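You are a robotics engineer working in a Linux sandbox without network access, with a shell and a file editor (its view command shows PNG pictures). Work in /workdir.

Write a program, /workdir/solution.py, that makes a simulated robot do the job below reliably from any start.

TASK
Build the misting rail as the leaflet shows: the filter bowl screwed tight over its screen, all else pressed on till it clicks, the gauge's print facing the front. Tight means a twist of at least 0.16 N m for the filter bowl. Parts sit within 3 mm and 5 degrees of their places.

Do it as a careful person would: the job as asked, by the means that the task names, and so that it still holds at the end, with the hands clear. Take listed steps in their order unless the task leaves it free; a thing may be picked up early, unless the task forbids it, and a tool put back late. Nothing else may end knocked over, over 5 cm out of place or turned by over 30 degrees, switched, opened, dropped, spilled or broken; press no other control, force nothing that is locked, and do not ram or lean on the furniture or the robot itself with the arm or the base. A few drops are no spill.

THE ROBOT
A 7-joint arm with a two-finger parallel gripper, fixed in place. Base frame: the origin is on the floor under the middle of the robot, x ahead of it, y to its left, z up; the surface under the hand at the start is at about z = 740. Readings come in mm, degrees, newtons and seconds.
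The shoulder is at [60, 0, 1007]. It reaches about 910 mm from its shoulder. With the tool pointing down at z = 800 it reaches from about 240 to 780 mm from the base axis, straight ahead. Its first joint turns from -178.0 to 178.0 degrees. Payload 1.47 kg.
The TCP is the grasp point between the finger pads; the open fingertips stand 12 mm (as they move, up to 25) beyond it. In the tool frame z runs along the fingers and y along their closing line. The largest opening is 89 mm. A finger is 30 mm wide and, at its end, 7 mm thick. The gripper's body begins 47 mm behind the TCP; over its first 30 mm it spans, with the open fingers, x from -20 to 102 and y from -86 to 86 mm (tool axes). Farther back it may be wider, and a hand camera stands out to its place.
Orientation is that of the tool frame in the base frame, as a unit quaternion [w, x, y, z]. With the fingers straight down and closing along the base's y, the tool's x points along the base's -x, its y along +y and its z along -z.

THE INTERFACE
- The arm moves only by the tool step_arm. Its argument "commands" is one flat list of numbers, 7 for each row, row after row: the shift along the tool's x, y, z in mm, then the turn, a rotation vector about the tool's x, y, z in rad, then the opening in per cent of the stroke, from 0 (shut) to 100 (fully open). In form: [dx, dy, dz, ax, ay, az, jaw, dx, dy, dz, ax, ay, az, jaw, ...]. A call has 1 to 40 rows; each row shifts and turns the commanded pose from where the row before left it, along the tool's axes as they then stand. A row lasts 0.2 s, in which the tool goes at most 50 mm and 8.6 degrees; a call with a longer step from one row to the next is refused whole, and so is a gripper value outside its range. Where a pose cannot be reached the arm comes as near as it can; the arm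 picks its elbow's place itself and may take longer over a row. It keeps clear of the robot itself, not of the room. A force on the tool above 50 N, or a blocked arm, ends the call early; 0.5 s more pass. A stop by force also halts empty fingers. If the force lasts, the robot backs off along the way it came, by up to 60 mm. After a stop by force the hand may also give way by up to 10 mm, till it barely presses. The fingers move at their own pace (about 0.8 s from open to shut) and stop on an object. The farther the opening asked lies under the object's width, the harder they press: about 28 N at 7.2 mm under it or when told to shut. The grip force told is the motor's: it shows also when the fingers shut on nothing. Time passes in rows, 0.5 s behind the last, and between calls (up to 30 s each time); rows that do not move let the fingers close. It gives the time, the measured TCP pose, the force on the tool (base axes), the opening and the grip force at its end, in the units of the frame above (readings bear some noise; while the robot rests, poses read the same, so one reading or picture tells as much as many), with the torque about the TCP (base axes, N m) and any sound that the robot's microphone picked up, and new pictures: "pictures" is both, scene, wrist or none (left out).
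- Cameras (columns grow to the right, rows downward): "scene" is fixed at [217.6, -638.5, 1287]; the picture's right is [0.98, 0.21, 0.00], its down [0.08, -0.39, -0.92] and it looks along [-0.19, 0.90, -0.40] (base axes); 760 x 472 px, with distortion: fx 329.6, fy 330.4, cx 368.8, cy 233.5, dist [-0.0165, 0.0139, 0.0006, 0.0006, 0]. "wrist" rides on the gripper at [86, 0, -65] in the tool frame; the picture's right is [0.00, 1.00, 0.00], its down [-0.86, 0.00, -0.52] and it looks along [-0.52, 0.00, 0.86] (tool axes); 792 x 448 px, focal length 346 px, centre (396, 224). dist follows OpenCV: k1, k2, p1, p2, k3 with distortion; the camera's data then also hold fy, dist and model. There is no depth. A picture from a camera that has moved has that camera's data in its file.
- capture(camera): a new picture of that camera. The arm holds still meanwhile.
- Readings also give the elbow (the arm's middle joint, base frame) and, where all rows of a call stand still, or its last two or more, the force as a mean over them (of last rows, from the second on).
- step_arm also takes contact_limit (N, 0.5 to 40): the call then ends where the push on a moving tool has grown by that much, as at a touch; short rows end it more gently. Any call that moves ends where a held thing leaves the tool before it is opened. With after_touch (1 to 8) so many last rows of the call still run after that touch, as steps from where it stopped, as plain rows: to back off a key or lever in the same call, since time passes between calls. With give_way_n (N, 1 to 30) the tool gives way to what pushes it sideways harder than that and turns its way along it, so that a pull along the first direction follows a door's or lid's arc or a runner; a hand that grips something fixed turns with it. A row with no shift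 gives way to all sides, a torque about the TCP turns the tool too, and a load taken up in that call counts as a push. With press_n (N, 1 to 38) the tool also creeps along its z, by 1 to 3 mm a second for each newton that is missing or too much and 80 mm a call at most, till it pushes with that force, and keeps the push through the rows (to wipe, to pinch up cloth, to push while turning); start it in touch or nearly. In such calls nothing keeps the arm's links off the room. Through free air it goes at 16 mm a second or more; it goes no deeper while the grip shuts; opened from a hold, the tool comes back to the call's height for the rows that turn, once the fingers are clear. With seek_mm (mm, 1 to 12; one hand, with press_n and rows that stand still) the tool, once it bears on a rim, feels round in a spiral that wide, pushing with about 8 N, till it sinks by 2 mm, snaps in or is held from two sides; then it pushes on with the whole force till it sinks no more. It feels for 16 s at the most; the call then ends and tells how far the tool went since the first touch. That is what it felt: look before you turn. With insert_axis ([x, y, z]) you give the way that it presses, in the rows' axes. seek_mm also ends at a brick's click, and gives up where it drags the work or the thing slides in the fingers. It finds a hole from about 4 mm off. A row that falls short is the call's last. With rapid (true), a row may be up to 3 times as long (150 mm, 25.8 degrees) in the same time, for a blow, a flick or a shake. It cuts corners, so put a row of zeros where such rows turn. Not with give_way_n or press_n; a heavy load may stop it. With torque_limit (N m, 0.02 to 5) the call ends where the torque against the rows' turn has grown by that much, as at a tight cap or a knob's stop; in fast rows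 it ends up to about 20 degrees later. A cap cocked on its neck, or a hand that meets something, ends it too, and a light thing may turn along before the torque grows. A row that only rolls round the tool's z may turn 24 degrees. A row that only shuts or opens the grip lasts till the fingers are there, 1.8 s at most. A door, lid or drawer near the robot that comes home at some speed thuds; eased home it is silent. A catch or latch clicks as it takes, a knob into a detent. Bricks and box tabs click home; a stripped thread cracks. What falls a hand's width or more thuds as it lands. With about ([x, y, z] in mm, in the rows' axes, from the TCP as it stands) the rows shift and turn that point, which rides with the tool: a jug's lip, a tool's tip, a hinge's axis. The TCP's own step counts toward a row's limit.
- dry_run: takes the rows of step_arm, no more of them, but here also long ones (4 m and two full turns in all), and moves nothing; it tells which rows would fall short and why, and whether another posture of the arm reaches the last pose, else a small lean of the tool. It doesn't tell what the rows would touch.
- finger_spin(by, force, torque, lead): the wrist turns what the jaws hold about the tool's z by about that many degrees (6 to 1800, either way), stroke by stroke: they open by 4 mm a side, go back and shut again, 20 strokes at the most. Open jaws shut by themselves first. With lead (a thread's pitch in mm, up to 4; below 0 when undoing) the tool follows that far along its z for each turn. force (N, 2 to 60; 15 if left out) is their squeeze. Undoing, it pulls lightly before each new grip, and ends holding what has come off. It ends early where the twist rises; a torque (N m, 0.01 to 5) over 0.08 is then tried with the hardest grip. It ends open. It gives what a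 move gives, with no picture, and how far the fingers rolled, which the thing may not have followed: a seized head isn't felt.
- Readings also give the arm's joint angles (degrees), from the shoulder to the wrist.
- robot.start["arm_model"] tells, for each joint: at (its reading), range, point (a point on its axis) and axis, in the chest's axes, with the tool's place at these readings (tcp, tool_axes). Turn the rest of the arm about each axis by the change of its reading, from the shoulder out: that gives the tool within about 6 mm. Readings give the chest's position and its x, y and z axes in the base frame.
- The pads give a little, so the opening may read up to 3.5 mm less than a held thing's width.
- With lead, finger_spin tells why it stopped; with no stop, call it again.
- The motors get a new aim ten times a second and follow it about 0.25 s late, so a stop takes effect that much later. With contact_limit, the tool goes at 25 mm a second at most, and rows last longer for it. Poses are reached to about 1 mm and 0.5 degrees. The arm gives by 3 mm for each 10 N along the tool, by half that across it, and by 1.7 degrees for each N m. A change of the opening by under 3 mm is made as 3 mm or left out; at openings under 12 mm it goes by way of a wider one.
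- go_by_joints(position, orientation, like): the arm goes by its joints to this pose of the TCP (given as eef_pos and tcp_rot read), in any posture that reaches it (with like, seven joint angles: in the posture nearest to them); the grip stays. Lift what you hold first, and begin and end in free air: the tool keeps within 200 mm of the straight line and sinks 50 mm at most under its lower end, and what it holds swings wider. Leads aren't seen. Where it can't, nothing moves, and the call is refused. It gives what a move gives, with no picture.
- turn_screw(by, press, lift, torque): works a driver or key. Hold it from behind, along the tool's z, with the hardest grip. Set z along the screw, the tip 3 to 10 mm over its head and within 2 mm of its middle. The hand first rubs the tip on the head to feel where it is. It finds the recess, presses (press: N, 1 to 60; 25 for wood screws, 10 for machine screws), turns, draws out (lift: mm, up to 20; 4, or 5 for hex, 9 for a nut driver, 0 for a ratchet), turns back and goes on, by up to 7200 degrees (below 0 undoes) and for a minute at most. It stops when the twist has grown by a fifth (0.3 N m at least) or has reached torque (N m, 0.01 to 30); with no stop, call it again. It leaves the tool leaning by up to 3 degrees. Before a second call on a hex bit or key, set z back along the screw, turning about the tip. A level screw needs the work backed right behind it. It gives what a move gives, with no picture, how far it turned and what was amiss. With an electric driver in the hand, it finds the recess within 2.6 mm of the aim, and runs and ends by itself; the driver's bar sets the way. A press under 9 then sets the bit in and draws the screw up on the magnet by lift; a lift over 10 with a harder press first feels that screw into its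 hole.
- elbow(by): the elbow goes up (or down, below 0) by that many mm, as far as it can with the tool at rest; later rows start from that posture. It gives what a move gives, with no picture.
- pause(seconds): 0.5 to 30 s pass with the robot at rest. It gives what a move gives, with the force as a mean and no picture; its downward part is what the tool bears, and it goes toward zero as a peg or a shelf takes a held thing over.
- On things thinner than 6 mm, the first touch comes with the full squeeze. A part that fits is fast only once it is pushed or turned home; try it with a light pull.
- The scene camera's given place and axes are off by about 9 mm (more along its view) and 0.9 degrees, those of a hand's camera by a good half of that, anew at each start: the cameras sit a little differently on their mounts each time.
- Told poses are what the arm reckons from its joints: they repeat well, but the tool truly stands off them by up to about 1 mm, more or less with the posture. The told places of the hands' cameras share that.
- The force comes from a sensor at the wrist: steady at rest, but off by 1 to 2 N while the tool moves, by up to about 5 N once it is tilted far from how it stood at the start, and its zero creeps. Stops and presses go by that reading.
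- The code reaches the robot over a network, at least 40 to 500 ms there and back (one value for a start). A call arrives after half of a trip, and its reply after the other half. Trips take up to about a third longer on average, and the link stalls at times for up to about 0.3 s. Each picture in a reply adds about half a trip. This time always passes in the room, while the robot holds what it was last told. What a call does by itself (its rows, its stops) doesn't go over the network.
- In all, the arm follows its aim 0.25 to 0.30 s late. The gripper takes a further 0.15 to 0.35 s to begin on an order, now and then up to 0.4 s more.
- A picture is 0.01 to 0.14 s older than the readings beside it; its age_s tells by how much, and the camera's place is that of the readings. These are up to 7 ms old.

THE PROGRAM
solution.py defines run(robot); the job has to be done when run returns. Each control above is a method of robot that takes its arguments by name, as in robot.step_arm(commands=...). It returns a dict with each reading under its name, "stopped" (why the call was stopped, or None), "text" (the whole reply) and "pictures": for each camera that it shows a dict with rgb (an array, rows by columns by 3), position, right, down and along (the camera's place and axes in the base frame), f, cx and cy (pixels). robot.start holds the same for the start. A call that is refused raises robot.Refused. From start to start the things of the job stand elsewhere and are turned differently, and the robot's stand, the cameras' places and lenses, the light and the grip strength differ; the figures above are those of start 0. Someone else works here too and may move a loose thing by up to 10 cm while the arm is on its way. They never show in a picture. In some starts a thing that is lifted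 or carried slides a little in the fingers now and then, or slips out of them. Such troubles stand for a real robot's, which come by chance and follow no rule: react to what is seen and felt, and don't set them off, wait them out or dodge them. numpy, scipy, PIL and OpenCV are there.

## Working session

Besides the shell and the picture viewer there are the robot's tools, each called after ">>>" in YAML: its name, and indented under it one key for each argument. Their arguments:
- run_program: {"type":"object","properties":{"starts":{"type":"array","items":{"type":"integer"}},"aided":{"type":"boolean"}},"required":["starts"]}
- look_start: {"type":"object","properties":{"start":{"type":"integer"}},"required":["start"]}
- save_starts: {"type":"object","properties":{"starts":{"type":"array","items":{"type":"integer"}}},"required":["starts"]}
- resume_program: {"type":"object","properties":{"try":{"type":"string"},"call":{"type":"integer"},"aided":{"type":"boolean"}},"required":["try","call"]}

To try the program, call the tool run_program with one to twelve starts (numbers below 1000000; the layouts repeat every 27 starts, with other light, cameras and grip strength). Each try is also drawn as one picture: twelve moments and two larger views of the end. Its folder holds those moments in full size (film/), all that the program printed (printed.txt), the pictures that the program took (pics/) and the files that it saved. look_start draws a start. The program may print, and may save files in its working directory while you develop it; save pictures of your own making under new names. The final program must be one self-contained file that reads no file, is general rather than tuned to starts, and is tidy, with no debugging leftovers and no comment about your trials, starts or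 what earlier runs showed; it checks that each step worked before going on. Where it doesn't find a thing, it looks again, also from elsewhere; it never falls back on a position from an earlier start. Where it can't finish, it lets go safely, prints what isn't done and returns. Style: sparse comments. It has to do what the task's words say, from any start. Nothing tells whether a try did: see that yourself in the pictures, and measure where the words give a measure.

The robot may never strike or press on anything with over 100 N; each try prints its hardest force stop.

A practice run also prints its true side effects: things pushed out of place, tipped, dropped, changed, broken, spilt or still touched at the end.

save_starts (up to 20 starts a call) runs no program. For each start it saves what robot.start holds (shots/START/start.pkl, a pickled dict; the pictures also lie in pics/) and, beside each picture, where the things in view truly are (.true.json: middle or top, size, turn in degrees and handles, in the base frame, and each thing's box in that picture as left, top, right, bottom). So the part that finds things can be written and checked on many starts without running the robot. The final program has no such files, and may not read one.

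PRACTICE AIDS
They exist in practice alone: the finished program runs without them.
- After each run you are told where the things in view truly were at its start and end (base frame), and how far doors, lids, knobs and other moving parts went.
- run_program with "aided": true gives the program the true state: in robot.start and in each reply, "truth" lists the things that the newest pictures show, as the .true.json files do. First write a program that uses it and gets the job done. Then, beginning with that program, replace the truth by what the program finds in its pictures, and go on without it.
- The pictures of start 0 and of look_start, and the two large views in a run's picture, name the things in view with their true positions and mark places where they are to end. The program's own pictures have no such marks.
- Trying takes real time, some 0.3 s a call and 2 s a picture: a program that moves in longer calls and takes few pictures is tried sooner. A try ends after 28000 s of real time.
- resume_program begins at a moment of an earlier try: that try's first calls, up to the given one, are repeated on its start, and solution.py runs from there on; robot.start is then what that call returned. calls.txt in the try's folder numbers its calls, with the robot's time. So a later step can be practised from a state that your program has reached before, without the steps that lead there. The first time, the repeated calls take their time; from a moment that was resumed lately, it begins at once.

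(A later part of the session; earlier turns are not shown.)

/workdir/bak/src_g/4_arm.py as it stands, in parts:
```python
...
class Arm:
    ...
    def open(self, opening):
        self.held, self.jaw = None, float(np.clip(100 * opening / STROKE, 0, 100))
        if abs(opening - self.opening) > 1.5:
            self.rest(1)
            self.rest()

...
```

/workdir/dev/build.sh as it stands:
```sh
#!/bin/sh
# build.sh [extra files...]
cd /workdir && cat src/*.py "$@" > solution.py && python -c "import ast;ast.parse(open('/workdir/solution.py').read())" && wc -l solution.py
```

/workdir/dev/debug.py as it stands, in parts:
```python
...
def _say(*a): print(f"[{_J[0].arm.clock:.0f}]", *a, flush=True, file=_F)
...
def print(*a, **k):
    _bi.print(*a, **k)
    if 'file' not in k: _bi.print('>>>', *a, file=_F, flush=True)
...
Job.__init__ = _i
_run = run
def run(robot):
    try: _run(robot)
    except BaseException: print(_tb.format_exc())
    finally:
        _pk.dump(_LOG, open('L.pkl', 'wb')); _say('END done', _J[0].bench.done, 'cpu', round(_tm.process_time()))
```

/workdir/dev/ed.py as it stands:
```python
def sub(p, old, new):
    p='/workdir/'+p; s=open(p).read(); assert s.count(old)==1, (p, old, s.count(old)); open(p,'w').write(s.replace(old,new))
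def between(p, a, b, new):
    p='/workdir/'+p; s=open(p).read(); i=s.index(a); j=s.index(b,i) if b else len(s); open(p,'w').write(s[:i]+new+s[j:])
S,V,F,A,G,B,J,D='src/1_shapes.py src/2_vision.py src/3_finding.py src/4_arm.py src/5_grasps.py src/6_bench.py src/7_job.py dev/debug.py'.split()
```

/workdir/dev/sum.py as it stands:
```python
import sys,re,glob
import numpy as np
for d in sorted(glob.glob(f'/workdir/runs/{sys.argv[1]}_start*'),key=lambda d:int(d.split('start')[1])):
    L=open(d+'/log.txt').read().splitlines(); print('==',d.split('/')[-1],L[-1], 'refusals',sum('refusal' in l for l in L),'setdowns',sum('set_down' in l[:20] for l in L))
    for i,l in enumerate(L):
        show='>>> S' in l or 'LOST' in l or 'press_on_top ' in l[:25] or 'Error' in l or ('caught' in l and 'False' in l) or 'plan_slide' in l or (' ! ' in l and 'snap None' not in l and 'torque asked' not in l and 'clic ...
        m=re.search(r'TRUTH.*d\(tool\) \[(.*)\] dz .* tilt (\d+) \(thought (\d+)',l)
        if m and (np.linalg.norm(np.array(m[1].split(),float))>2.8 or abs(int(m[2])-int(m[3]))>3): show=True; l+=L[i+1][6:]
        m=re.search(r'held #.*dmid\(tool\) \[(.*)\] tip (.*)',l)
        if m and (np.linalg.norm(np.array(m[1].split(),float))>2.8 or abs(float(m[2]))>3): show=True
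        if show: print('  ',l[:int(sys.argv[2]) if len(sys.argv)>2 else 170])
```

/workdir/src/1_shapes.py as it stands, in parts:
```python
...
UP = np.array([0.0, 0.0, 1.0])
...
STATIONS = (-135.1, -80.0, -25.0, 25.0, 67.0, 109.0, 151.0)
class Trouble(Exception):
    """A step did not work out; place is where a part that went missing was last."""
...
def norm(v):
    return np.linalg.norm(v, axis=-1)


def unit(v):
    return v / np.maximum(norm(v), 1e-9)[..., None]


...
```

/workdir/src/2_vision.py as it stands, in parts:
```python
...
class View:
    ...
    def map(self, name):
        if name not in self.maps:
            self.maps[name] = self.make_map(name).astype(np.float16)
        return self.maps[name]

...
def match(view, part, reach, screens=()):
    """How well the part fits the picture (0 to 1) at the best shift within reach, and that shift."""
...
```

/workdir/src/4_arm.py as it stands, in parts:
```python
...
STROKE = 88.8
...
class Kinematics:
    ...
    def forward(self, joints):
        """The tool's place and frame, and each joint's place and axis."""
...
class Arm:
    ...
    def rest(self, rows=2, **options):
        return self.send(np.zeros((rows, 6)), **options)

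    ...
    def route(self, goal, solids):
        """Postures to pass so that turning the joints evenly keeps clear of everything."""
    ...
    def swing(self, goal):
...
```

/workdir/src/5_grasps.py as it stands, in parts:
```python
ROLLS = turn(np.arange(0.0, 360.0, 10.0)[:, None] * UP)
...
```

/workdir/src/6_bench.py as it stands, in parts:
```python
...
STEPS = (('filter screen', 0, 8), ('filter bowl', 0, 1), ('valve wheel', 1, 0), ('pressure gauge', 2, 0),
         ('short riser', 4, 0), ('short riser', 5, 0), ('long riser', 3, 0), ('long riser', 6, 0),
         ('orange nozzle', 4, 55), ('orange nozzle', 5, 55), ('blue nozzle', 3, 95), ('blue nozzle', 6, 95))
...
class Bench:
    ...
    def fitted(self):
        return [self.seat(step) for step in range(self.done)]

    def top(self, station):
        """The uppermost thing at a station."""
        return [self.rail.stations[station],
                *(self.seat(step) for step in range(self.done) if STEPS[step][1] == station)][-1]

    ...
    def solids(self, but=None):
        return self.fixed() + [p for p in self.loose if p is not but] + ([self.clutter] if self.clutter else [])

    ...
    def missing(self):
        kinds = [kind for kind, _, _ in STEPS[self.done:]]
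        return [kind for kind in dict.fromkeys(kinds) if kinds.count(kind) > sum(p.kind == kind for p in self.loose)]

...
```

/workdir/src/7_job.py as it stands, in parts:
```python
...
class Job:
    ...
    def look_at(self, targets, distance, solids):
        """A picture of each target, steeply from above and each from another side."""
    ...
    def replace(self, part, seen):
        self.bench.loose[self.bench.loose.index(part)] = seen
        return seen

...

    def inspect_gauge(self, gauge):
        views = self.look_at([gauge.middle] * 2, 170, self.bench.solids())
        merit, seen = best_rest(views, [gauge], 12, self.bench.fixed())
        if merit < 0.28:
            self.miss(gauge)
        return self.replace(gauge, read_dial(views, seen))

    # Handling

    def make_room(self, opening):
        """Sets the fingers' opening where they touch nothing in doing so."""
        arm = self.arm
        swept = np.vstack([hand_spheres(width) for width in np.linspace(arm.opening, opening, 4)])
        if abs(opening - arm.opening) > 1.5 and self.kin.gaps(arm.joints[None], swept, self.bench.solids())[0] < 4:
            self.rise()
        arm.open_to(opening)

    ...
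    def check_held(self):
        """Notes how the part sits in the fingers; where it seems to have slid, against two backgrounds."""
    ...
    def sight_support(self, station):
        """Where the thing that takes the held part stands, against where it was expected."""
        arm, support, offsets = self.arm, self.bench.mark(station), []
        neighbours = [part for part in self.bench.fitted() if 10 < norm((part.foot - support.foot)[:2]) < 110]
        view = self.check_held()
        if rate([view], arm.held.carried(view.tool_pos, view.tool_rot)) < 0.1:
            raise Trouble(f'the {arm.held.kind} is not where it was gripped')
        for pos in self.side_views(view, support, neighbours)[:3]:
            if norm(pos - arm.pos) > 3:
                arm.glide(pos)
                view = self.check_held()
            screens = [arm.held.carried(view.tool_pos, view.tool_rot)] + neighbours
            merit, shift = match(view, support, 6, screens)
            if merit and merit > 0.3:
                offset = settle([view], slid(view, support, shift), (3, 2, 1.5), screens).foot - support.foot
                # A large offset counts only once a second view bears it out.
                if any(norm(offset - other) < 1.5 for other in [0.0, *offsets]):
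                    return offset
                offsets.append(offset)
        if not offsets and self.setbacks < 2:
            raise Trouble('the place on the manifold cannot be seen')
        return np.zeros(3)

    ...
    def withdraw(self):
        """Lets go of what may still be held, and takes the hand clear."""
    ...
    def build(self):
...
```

```bash
cd /workdir && grep -n "^def match" -A32 src/2_vision.py; grep -n "^def outline" -A30 src/2_vision.py; grep -n "^def unhidden" -A14 src/2_vision.py
```

```text
208:def match(view, part, reach, screens=()):
209-    """How well the part fits the picture (0 to 1) at the best shift within reach, and that shift."""
210-    points, tangents, share = outline(view, part, screens)
211-    if share < 0.45 or len(points) < 8:
212-        return None, np.zeros(2)
213-    pixels, normals = view.normals(part.foot + points @ part.rot.T, tangents @ part.rot.T)
214-    patches = []
215-    for colour, spots, area in part.shape.patches((view.pose()[0] - part.foot) @ part.rot):
216-        spots = part.foot + spots @ part.rot.T
217-        shown = unhidden(view, spots, screens)
218-        if shown.any():
219-            weight = area[shown] / np.sqrt(area[shown].sum())
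220-            patches.append((colour, view.project(spots[shown]), weight))
221-    total = sum(weight.sum() for _, _, weight in patches) + 1e-6
222-
223-    # Every side of the part has to find its edges.
224-    sides = np.maximum((pixels - pixels.mean(0)) @ heading(np.arange(0.0, 360.0, 60.0))[:, :2].T, 0) + 1e-3
225-    sides /= sides.sum(0)
226-
227-    # A nozzle's ends look much alike but for its brass tip.
228-    tip = part.foot + (part.shape.length - 1) * part.axis
229-    pointed = 'nozzle' in part.kind and part.axis @ unit(view.pose()[0] - tip) > -0.3
230-
231-    def merit(shifts):
232-        edges = view.edge_support(pixels + shifts[:, None], normals)
233-        edges = 0.7 * edges.mean(1) + 0.3 * (edges @ sides).min(1)
234-        colours = sum(view.sample(c, at + shifts[:, None]) @ weight for c, at, weight in patches) / total
235-        brass = 0.8 + 0.4 * view.sample('nozzle tip', view.project(tip) + shifts) if pointed else 1
236-        return np.sqrt(np.maximum(edges, 1e-3) * np.maximum(colours, 1e-3)) * brass
237-
238-    best, reach = np.zeros(2), reach * view.scale(part.middle)
239-    step = max(1.0, reach / 7)
240-    while True:
190:def outline(view, part, screens=(), pixels_apart=3.0):
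191-    """The part's edges that the view shows, in the part's frame, and their share of all."""
192-    eye = (view.pose()[0] - part.foot) @ part.rot
193-    spacing = max(pixels_apart / view.scale(part.middle), part.shape.radius / 8)
194-    points, tangents = part.shape.outline(eye, spacing)
195-    shown = unhidden(view, part.foot + points @ part.rot.T, screens)
196-    return points[shown], tangents[shown], shown.mean()
197-
198-
199-def traced(view, part, points, tangents, slack):
200-    """For points of a part's outline: the edge support within some pixels, and the foreshortening."""
201-    world, along = part.foot + points @ part.rot.T, tangents @ part.rot.T
202-    pixels, normals = view.normals(world, along)
203-    near = pixels + np.arange(-slack, slack + 1)[:, None, None] * normals
204-    stretch = norm(view.project(world + along) - pixels) / view.scale(part.middle)
205-    return view.edge_support(near, normals).max(0), stretch
206-
207-
208-def match(view, part, reach, screens=()):
209-    """How well the part fits the picture (0 to 1) at the best shift within reach, and that shift."""
210-    points, tangents, share = outline(view, part, screens)
211-    if share < 0.45 or len(points) < 8:
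212-        return None, np.zeros(2)
213-    pixels, normals = view.normals(part.foot + points @ part.rot.T, tangents @ part.rot.T)
214-    patches = []
215-    for colour, spots, area in part.shape.patches((view.pose()[0] - part.foot) @ part.rot):
216-        spots = part.foot + spots @ part.rot.T
217-        shown = unhidden(view, spots, screens)
218-        if shown.any():
219-            weight = area[shown] / np.sqrt(area[shown].sum())
220-            patches.append((colour, view.project(spots[shown]), weight))
179:def unhidden(view, points, screens):
180-    shown = view.shows(points)
181-    if screens and len(points):
182-        eye = view.pose()[0]
183-        steps = np.arange(4.0, min(norm(eye - points[0]), 220), 6)
184-        ray = points[:, None] + unit(eye - points)[:, None] * steps[:, None]
185-        for solid in screens:
186-            shown &= (solid.distance(ray) > 0.5).all(1)
187-    return shown
188-
189-
190-def outline(view, part, screens=(), pixels_apart=3.0):
191-    """The part's edges that the view shows, in the part's frame, and their share of all."""
192-    eye = (view.pose()[0] - part.foot) @ part.rot
193-    spacing = max(pixels_apart / view.scale(part.middle), part.shape.radius / 8)
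```

```bash
cd /workdir && cat > /tmp/e.py <<'EOF'
exec(open('/workdir/dev/ed.py').read())
sub(B, """    def top(self, station):""", """    def neighbours(self, thing):
        return [part for part in self.fitted() if 10 < norm((part.foot - thing.foot)[:2]) < 110]

    def top(self, station):""")
sub(J, """        neighbours = [part for part in self.bench.fitted() if 10 < norm((part.foot - support.foot)[:2]) < 110]
        view = self.check_held()
""", """        view, neighbours = self.check_held(), self.bench.neighbours(support)
""")
sub(J, """    # Handling
""", """    def out_of_place(self):
        \"\"\"Those uppermost parts on the manifold whose places a last look shows without them.\"\"\"
        bench = self.bench
        views = self.look_at([bench.top(station).middle for station in (1, 4)], 280, bench.solids())
        merits = {part: [match(view, part, 4, bench.neighbours(part))[0] for view in views]
                  for part in map(bench.top, range(len(STATIONS)))}
        return [part for part in merits if max(filter(None, merits[part]), default=1) < 0.25]

    # Handling
""")
between(J, "def run(robot):", None, """def run(robot):
    job = Job(robot)
    job.build()
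    left = [f'fitting the {kind}' for kind, _, _ in STEPS[job.bench.done:]]
    left = left or [f'seeing the {part.kind} in its place' for part in job.out_of_place()]
    if not job.dial_square:
        left.append("seeing that the gauge's print faces the front")
    job.withdraw()
    print('Not done: ' + ', '.join(left) if left else 'The misting rail is built.')
""")
s=open('/workdir/dev/debug.py').read()
s=s.replace("_run = run\n", """_oop = Job.out_of_place
def _o(self):
    V = []; la = self.look_at
    def _la(*a): V.extend(la(*a)); return V
    self.look_at = _la; r = _oop(self); del self.look_at; b = self.bench
    _say('LAST', len(V), [[None if m is None else round(float(m), 2) for m in (match(v, p, 4, b.neighbours(p))[0] for v in V)] for p in map(b.top, range(7))]); return r
Job.out_of_place = _o
_run = run
""")
open('/workdir/dev/debug.py','w').write(s)
EOF
python3 /tmp/e.py; dev/build.sh dev/debug.py
```

```text
2396 solution.py
```

>>> run_program:
  starts: [362,363,364,365,366,367,368]

```text
start 362: the program ran to its end; ended at 1181 s after 572 calls; force stops 0; side effects: none; picture: runs/079_start362/film.png
truly, at the start (base frame, mm): mist manifold middle [704.0, 225.0, 768.0], turned -90.0 degrees; filter screen middle [555.0, 351.0, 757.0], turned -143.0 degrees; filter bowl middle [746.0, 513.0, 759.0], turned 144.0 degrees; valve wheel middle [476.0, 528.0, 753.0], turned 25.0 degrees; pressure gauge middle [509.0, 416.0, 755.0], turned -135.0 degrees; long riser middle [517.0, 253.0, 808.0], turned -80.0 degrees; blue nozzle middle [440.0, -33.0, 750.0], turned -139.0 degrees; short riser middle [541.0, 123.0, 788.0], turned -80.0 degrees; orange nozzle middle [640.0, -39.0, 750.0], turned -104.0 degrees; short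 riser middle [533.0, 167.0, 788.0], turned -80.0 degrees; orange nozzle middle [455.0, 158.0, 750.0], turned 106.0 degrees; long riser middle [525.0, 210.0, 808.0], turned -80.0 degrees; blue nozzle middle [598.0, 198.0, 750.0], turned -95.0 degrees; peg strip middle [529.0, 188.0, 753.0], turned -80.0 degrees; misting rail leaflet middle [889.0, 131.0, 873.0], turned -95.0 degrees
truly, at the end (base frame, mm): mist manifold middle [675.0, 199.0, 768.0], turned -89.0 degrees; filter screen middle [672.0, 331.0, 801.0], turned -152.0 degrees; filter bowl middle [673.0, 331.0, 804.0], turned 49.0 degrees; valve wheel middle [674.0, 276.0, 789.0], turned -13.0 degrees; pressure gauge middle [674.0, 221.0, 791.0], turned -90.0 degrees; long riser middle [675.0, 171.0, 830.0], turned -89.0 degrees; blue nozzle middle [675.0, 171.0, 885.0], turned 131.0 degrees; short riser middle [676.0, 129.0, 810.0], turned -80.0 degrees; orange nozzle middle [676.0, 129.0, 845.0], turned -180.0 degrees; short riser middle [676.0, 87.0, 810.0], turned -98.0 degrees; orange nozzle middle [676.0, 87.0, 845.0], turned -87.0 degrees; long riser middle [677.0, 45.0, 830.0], turned -99.0 degrees; blue nozzle middle [677.0, 45.0, 885.0], turned 171.0 degrees
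The misting rail is built.

start 363: the program ran to its end; ended at 1299 s after 661 calls; force stops 0; side effects: none; picture: runs/079_start363/film.png
truly, at the start (base frame, mm): mist manifold middle [671.0, 325.0, 768.0], turned -83.0 degrees; filter screen middle [414.0, 510.0, 757.0], turned 158.0 degrees; filter bowl middle [594.0, 602.0, 759.0], turned 20.0 degrees; valve wheel middle [553.0, 444.0, 753.0], turned -168.0 degrees; pressure gauge middle [490.0, 515.0, 755.0], turned -161.0 degrees; long riser middle [428.0, 368.0, 808.0], turned -102.0 degrees; blue nozzle middle [490.0, 232.0, 750.0], turned 91.0 degrees; short riser middle [401.0, 239.0, 788.0], turned -102.0 degrees; orange nozzle middle [542.0, 249.0, 750.0], turned 32.0 degrees; short riser middle [410.0, 282.0, 788.0], turned -102.0 degrees; orange nozzle middle [582.0, -9.0, 750.0], turned 94.0 degrees; long riser middle [419.0, 325.0, 808.0], turned -102.0 degrees; blue nozzle middle [501.0, 4.0, 750.0], turned -105.0 degrees
truly, at the end (base frame, mm): mist manifold middle [642.0, 277.0, 768.0], turned -83.0 degrees; filter screen middle [625.0, 408.0, 801.0], turned 142.0 degrees; filter bowl middle [626.0, 408.0, 804.0], turned -159.0 degrees; valve wheel middle [633.0, 353.0, 789.0], turned 130.0 degrees; pressure gauge middle [640.0, 299.0, 791.0], turned -83.0 degrees; long riser middle [646.0, 249.0, 830.0], turned -115.0 degrees; blue nozzle middle [646.0, 249.0, 885.0], turned -163.0 degrees; short riser middle [651.0, 207.0, 810.0], turned -112.0 degrees; orange nozzle middle [651.0, 207.0, 845.0], turned 170.0 degrees; short riser middle [657.0, 166.0, 810.0], turned -73.0 degrees; orange nozzle middle [657.0, 166.0, 845.0], turned -169.0 degrees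; long riser middle [662.0, 124.0, 830.0], turned -135.0 degrees; blue nozzle middle [662.0, 124.0, 885.0], turned -174.0 degrees
Setback: the orange nozzle left the fingers.
The misting rail is built.

start 364: the program ran to its end; ended at 957 s after 527 calls; force stops 0; side effects: none; picture: runs/079_start364/film.png
truly, at the start (base frame, mm): mist manifold middle [728.0, 108.0, 768.0], turned -86.0 degrees; filter screen middle [625.0, 455.0, 757.0], turned -82.0 degrees; filter bowl middle [682.0, 614.0, 767.0], turned -89.0 degrees; valve wheel middle [672.0, 474.0, 753.0], turned 165.0 degrees; pressure gauge middle [522.0, 548.0, 755.0], turned 20.0 degrees; long riser middle [616.0, 339.0, 808.0], turned -127.0 degrees; blue nozzle middle [570.0, 83.0, 750.0], turned -112.0 degrees; short riser middle [537.0, 234.0, 788.0], turned -127.0 degrees; orange nozzle middle [530.0, 155.0, 750.0], turned 109.0 degrees; short riser middle [564.0, 269.0, 788.0], turned -127.0 degrees; orange nozzle middle [521.0, 66.0, 750.0], turned 92.0 degrees; long riser middle [590.0, 304.0, 808.0], turned -127.0 degrees; blue nozzle middle [606.0, 24.0, 750.0], turned 3.0 degrees; peg strip middle [577.0, 287.0, 753.0], turned -127.0 degrees
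truly, at the end (base frame, mm): mist manifold middle [728.0, 108.0, 768.0], turned -86.0 degrees; filter screen middle [717.0, 240.0, 801.0], turned -99.0 degrees; filter bowl middle [718.0, 240.0, 804.0], turned -1.0 degrees; valve wheel middle [722.0, 185.0, 789.0], turned -171.0 degrees; pressure gauge middle [726.0, 130.0, 791.0], turned -85.0 degrees; long riser middle [730.0, 80.0, 830.0], turned -146.0 degrees; blue nozzle middle [730.0, 80.0, 885.0], turned 124.0 degrees; short riser middle [733.0, 38.0, 810.0], turned -146.0 degrees; orange nozzle middle [733.0, 38.0, 845.0], turned -159.0 degrees; short riser middle [736.0, -3.0, 810.0], turned 127.0 degrees; orange nozzle middle [736.0, -3.0, 845.0], turned -176.0 degrees; long riser middle [739.0, -45.0, 830.0], turned -162.0 degrees; blue nozzle middle [739.0, -45.0, 885.0], turned -74.0 degrees
The misting rail is built.

start 365: the program ran to its end; ended at 963 s after 542 calls; force stops 0; side effects: none; picture: runs/079_start365/film.png
truly, at the start (base frame, mm): mist manifold middle [704.0, 158.0, 768.0], turned -94.0 degrees; filter screen middle [623.0, 333.0, 757.0], turned -24.0 degrees; filter bowl middle [644.0, 419.0, 759.0], turned 78.0 degrees; valve wheel middle [582.0, 151.0, 753.0], turned 158.0 degrees; pressure gauge middle [521.0, 266.0, 755.0], turned -22.0 degrees; long riser middle [513.0, 176.0, 808.0], turned -89.0 degrees; blue nozzle middle [591.0, 17.0, 750.0], turned 103.0 degrees; short riser middle [515.0, 44.0, 788.0], turned -89.0 degrees; orange nozzle middle [508.0, -156.0, 750.0], turned 128.0 degrees; short riser middle [515.0, 88.0, 788.0], turned -89.0 degrees; orange nozzle middle [497.0, -105.0, 750.0], turned -85.0 degrees; long riser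 middle [514.0, 132.0, 808.0], turned -89.0 degrees; blue nozzle middle [440.0, 33.0, 750.0], turned -168.0 degrees; blue seedling pot middle [528.0, 610.0, 787.0], turned 9.0 degrees; sight cap middle [488.0, 710.0, 765.0], turned -90.0 degrees
truly, at the end (base frame, mm): mist manifold middle [688.0, 157.0, 768.0], turned -94.0 degrees; filter screen middle [696.0, 288.0, 801.0], turned -38.0 degrees; filter bowl middle [697.0, 288.0, 804.0], turned -31.0 degrees; valve wheel middle [693.0, 234.0, 789.0], turned 45.0 degrees; pressure gauge middle [689.0, 179.0, 791.0], turned -94.0 degrees; long riser middle [677.0, 3.0, 830.0], turned -114.0 degrees; blue nozzle middle [677.0, 3.0, 885.0], turned -95.0 degrees; short riser middle [683.0, 87.0, 810.0], turned -83.0 degrees; orange nozzle middle [680.0, 45.0, 845.0], turned -93.0 degrees; short riser middle [680.0, 45.0, 810.0], turned -113.0 degrees; orange nozzle middle [683.0, 87.0, 845.0], turned -174.0 degrees; long riser middle [686.0, 129.0, 830.0], turned -94.0 degrees; blue nozzle middle [686.0, 129.0, 885.0], turned 137.0 degrees
The misting rail is built.

start 366: the program ran to its end; ended at 951 s after 498 calls; force stops 0; side effects: none; picture: runs/079_start366/film.png
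truly, at the start (base frame, mm): mist manifold middle [666.0, 78.0, 768.0], turned 97.0 degrees; filter screen middle [662.0, 475.0, 757.0], turned 73.0 degrees; filter bowl middle [601.0, 431.0, 767.0], turned -84.0 degrees; valve wheel middle [698.0, 354.0, 753.0], turned -119.0 degrees; pressure gauge middle [613.0, 355.0, 755.0], turned 42.0 degrees; long riser middle [465.0, 215.0, 808.0], turned -92.0 degrees; blue nozzle middle [523.0, 269.0, 750.0], turned 27.0 degrees; short riser middle [460.0, 83.0, 788.0], turned -92.0 degrees; orange nozzle middle [485.0, -53.0, 750.0], turned 172.0 degrees; short riser middle [462.0, 127.0, 788.0], turned -92.0 degrees; orange nozzle middle [417.0, -8.0, 750.0], turned -77.0 degrees; long riser middle [463.0, 171.0, 808.0], turned -92.0 degrees; blue nozzle middle [576.0, 196.0, 750.0], turned 99.0 degrees; peg strip middle [462.0, 149.0, 753.0], turned -92.0 degrees
truly, at the end (base frame, mm): mist manifold middle [665.0, 78.0, 768.0], turned 97.0 degrees; filter screen middle [680.0, -53.0, 801.0], turned 19.0 degrees; filter bowl middle [680.0, -53.0, 804.0], turned -122.0 degrees; valve wheel middle [674.0, 2.0, 789.0], turned 158.0 degrees; pressure gauge middle [668.0, 57.0, 791.0], turned 97.0 degrees; long riser middle [662.0, 106.0, 830.0], turned -106.0 degrees; blue nozzle middle [662.0, 106.0, 885.0], turned -173.0 degrees; short riser middle [657.0, 148.0, 810.0], turned -85.0 degrees; orange nozzle middle [657.0, 148.0, 845.0], turned 173.0 degrees; short riser middle [652.0, 190.0, 810.0], turned -106.0 degrees; orange nozzle middle [652.0, 190.0, 845.0], turned -173.0 degrees; long riser middle [647.0, 231.0, 830.0], turned -94.0 degrees; blue nozzle middle [648.0, 231.0, 885.0], turned 131.0 degrees
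The misting rail is built.

start 367: the program ran to its end; ended at 831 s after 471 calls; force stops 0; side effects: none; picture: runs/079_start367/film.png
truly, at the start (base frame, mm): mist manifold middle [608.0, 194.0, 768.0], turned -102.0 degrees; filter screen middle [405.0, 380.0, 757.0], turned -87.0 degrees; filter bowl middle [601.0, 456.0, 767.0], turned -117.0 degrees; valve wheel middle [446.0, 208.0, 753.0], turned 57.0 degrees; pressure gauge middle [466.0, 352.0, 755.0], turned 126.0 degrees; long riser middle [411.0, 119.0, 808.0], turned -96.0 degrees; blue nozzle middle [595.0, -78.0, 750.0], turned 67.0 degrees; short riser middle [397.0, -12.0, 788.0], turned -96.0 degrees; orange nozzle middle [470.0, -11.0, 750.0], turned 114.0 degrees; short riser middle [402.0, 31.0, 788.0], turned -96.0 degrees; orange nozzle middle [471.0, -127.0, 750.0], turned -31.0 degrees; long riser middle [407.0, 75.0, 808.0], turned -96.0 degrees; blue nozzle middle [453.0, -75.0, 750.0], turned 162.0 degrees; peg strip middle [404.0, 53.0, 753.0], turned -96.0 degrees
truly, at the end (base frame, mm): mist manifold middle [608.0, 194.0, 768.0], turned -102.0 degrees; filter screen middle [635.0, 323.0, 801.0], turned -108.0 degrees; filter bowl middle [636.0, 323.0, 804.0], turned -118.0 degrees; valve wheel middle [624.0, 269.0, 789.0], turned 24.0 degrees; pressure gauge middle [613.0, 216.0, 791.0], turned -102.0 degrees; long riser middle [575.0, 44.0, 830.0], turned -109.0 degrees; blue nozzle middle [602.0, 167.0, 885.0], turned 107.0 degrees; short riser middle [593.0, 126.0, 810.0], turned -65.0 degrees; orange nozzle middle [584.0, 85.0, 845.0], turned -99.0 degrees; short riser middle [584.0, 85.0, 810.0], turned -117.0 degrees; orange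 nozzle middle [593.0, 126.0, 845.0], turned -172.0 degrees; long riser middle [602.0, 167.0, 830.0], turned -95.0 degrees; blue nozzle middle [575.0, 44.0, 885.0], turned -102.0 degrees
The misting rail is built.

start 368: the program ran to its end; ended at 967 s after 504 calls; force stops 0; side effects: none; picture: runs/079_start368/film.png
truly, at the start (base frame, mm): mist manifold middle [640.0, 229.0, 768.0], turned 130.0 degrees; filter screen middle [264.0, 453.0, 757.0], turned -114.0 degrees; filter bowl middle [383.0, 491.0, 759.0], turned 80.0 degrees; valve wheel middle [271.0, 569.0, 753.0], turned 135.0 degrees; pressure gauge middle [298.0, 291.0, 755.0], turned -22.0 degrees; long riser middle [441.0, 163.0, 808.0], turned -37.0 degrees; blue nozzle middle [542.0, -31.0, 750.0], turned 88.0 degrees; short riser middle [547.0, 84.0, 788.0], turned -37.0 degrees; orange nozzle middle [563.0, 153.0, 750.0], turned -17.0 degrees; short riser middle [511.0, 110.0, 788.0], turned -37.0 degrees; orange nozzle middle [410.0, 377.0, 750.0], turned 94.0 degrees; long riser middle [476.0, 137.0, 808.0], turned -37.0 degrees; blue nozzle middle [623.0, 30.0, 750.0], turned 161.0 degrees; blue seedling pot middle [84.0, 522.0, 787.0], turned 54.0 degrees; peg strip middle [494.0, 123.0, 753.0], turned -37.0 degrees; misting rail leaflet middle [684.0, 445.0, 873.0], turned -43.0 degrees
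truly, at the end (base frame, mm): mist manifold middle [640.0, 229.0, 768.0], turned 130.0 degrees; filter screen middle [724.0, 127.0, 801.0], turned -177.0 degrees; filter bowl middle [724.0, 127.0, 804.0], turned -54.0 degrees; valve wheel middle [689.0, 170.0, 789.0], turned 35.0 degrees; pressure gauge middle [654.0, 212.0, 791.0], turned 129.0 degrees; long riser middle [542.0, 348.0, 830.0], turned -17.0 degrees; blue nozzle middle [542.0, 348.0, 885.0], turned -142.0 degrees; short riser middle [596.0, 283.0, 810.0], turned -17.0 degrees; orange nozzle middle [596.0, 283.0, 845.0], turned -151.0 degrees; short riser middle [569.0, 315.0, 810.0], turned -67.0 degrees; orange nozzle middle [569.0, 315.0, 845.0], turned 129.0 degrees; long riser middle [622.0, 251.0, 830.0], turned -36.0 degrees; blue nozzle middle [622.0, 251.0, 885.0], turned -150.0 degrees
The misting rail is built.
```

```bash
cd /workdir && python3 dev/sum.py 079 | cut -c1-160; grep -h LAST runs/079*/log.txt
```

```text
== 079_start362 [1181] END done 12 cpu 68 refusals 2 setdowns 2
   [121] plan_slide (696.00) -> ([-30. -35.   0.] () .)  
   [958] caught  -> False z 843.8 
== 079_start363 [1299] END done 12 cpu 88 refusals 5 setdowns 3
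   [110] plan_slide (696.00) -> ([-25. -60.   0.] () .)  
   [324]   held #31 n1 m0.63 dmid(tool) [-2.3  0.3  2.5] tip -0.3
   [329]   held #32 n2 m0.62 dmid(tool) [-2.4  0.3  2.4] tip -0.3
   [913]    ! thud stopped in row 6: the held thing left the tool; the commanded pose is now the measured one
   [913]   LOST orange nozzle from [597.1 162.9 928.7] at [586.7 174.5 962.5] ['travel', 'swing', '_g', 'glide', 'send', '_c', 'call'] 1.3, -9.0] | elbow: [145.
   >>> Setback: the orange nozzle left the fingers.
== 079_start364 [957] END done 12 cpu 63 refusals 0 setdowns 2
   [429]   held #34 n1 m0.50 dmid(tool) [-1.7  0.8 10.4] tip -0.9
   [433]   held #35 n2 m0.50 dmid(tool) [-1.8  1.  10.4] tip -0.7
== 079_start365 [963] END done 12 cpu 77 refusals 1 setdowns 2
   [105] plan_slide (696.00) -> ([-20.   0.   0.] () .)  
== 079_start366 [951] END done 12 cpu 64 refusals 2 setdowns 0
== 079_start367 [831] END done 12 cpu 60 refusals 2 setdowns 0
== 079_start368 [967] END done 12 cpu 69 refusals 3 setdowns 1
[1179] LAST 2 [[0.52, None], [0.67, 0.67], [0.85, 0.8], [0.85, 0.79], [0.75, 0.64], [0.78, 0.74], [None, 0.86]]
[1297] LAST 2 [[0.5, 0.54], [0.73, 0.74], [0.87, 0.85], [0.91, 0.7], [0.79, 0.52], [0.85, 0.59], [None, 0.95]]
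[955] LAST 2 [[0.56, None], [0.72, None], [0.84, 0.82], [None, 0.61], [None, 0.82], [None, 0.72], [None, 0.6]]
[961] LAST 2 [[0.59, 0.51], [0.71, 0.73], [0.86, 0.87], [0.77, 0.62], [0.68, 0.69], [None, 0.69], [None, 0.84]]
[948] LAST 2 [[0.6, 0.43], [0.72, 0.74], [0.8, 0.78], [0.6, 0.63], [0.5, 0.47], [0.67, 0.41], [None, 0.57]]
[829] LAST 2 [[0.53, None], [0.77, 0.72], [0.85, 0.87], [0.85, 0.85], [0.79, 0.75], [0.8, 0.77], [0.9, None]]
[965] LAST 2 [[0.54, 0.62], [0.75, 0.73], [0.88, 0.87], [0.88, 0.78], [0.81, 0.73], [0.84, 0.78], [None, 0.9]]
```

View /workdir/runs/079_start363/film.png

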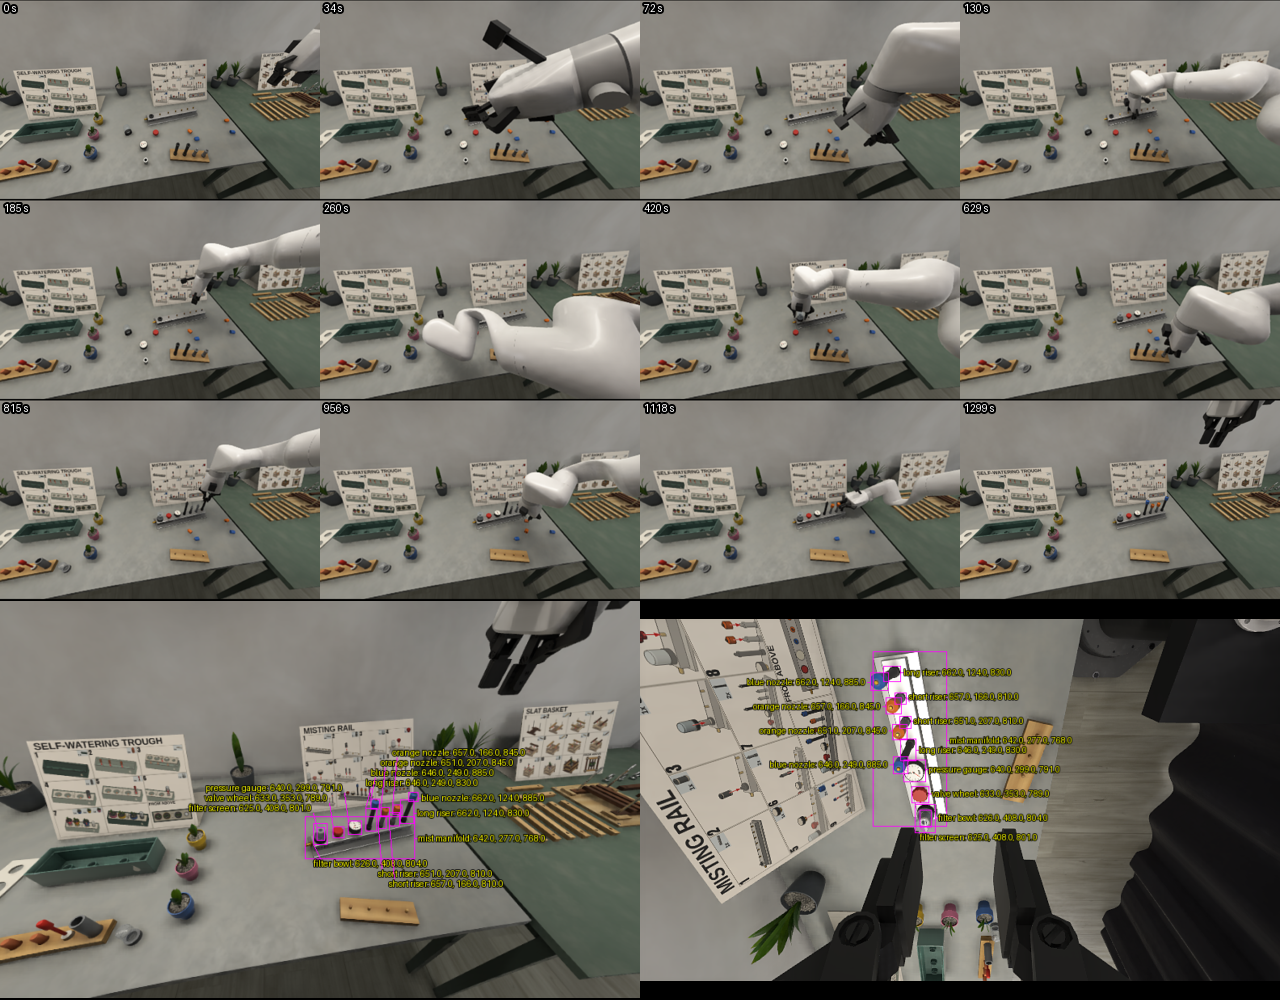

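View /workdir/start0/pics/000_wrist.png

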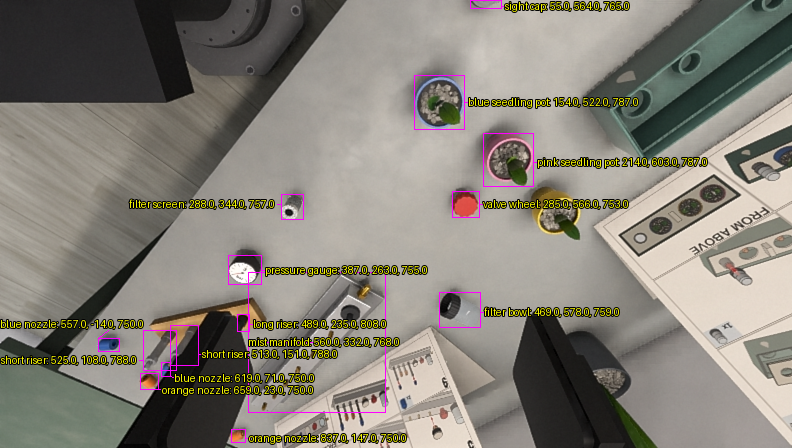

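```bash
cd /workdir && cp -r src bak/src_k && cat > dev/x9.py <<'EOF'

_rng9 = np.random.default_rng(); _D9 = set(); _car9 = Job.carry
def _c9(self, hold, goal, rolls=ROLLS):
    a, b = self.arm, self.bench
    if b.done in _D9 or self.setbacks or b.missing() != [a.held.kind] or (b.done == 0 and self.rail_in_doubt): return _car9(self, hold, goal, rolls)
    _D9.add(b.done)
    if _rng9.random() > 0.42: return _car9(self, hold, goal, rolls)
    def travel(goal, solids):
        stops = [a.joints] + a.route(goal, solids); t = _rng9.uniform(0, len(stops) - 1); i = int(t)
        for s in stops[1:i + 1]: a.swing(s)
        a.swing(stops[i] + (t - i) * (stops[i + 1] - stops[i]))
        nxt = a.kin.forward((a.joints + 0.1 * (stops[i + 1] - stops[i]))[None])[0][0]
        d = unit((nxt - a.pos) * [1, 1, 0] + 1e-6) * 5 + 3 * UP
        a.jaw = 100 * (a.opening + 5) / STROKE; kind, a.held = a.held.kind, None
        a.robot.step_arm(commands=[0, 0, 0, 0, 0, 0, a.jaw] + [*(d @ a.rot), 0, 0, 0, a.jaw] * 3); a.rest(6)
        raise Trouble(f'TEST dropped the {kind} at {a.pos.round()}', a.pos)
    a.travel = travel
    try: return _car9(self, hold, goal, rolls)
    finally: del a.travel
Job.carry = _c9
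_i9 = Job.__init__
def _i10(self, robot): _D9.clear(); _i9(self, robot)
Job.__init__ = _i10
_ns9 = Job.next_step
def _n9(self):
    if self.setbacks >= 5 and self.bench.missing(): self.setbacks = 99; raise Trouble('TEST gives up')
    _ns9(self)
Job.next_step = _n9
EOF
dev/build.sh dev/debug.py dev/x9.py
```

```text
2424 solution.py
```

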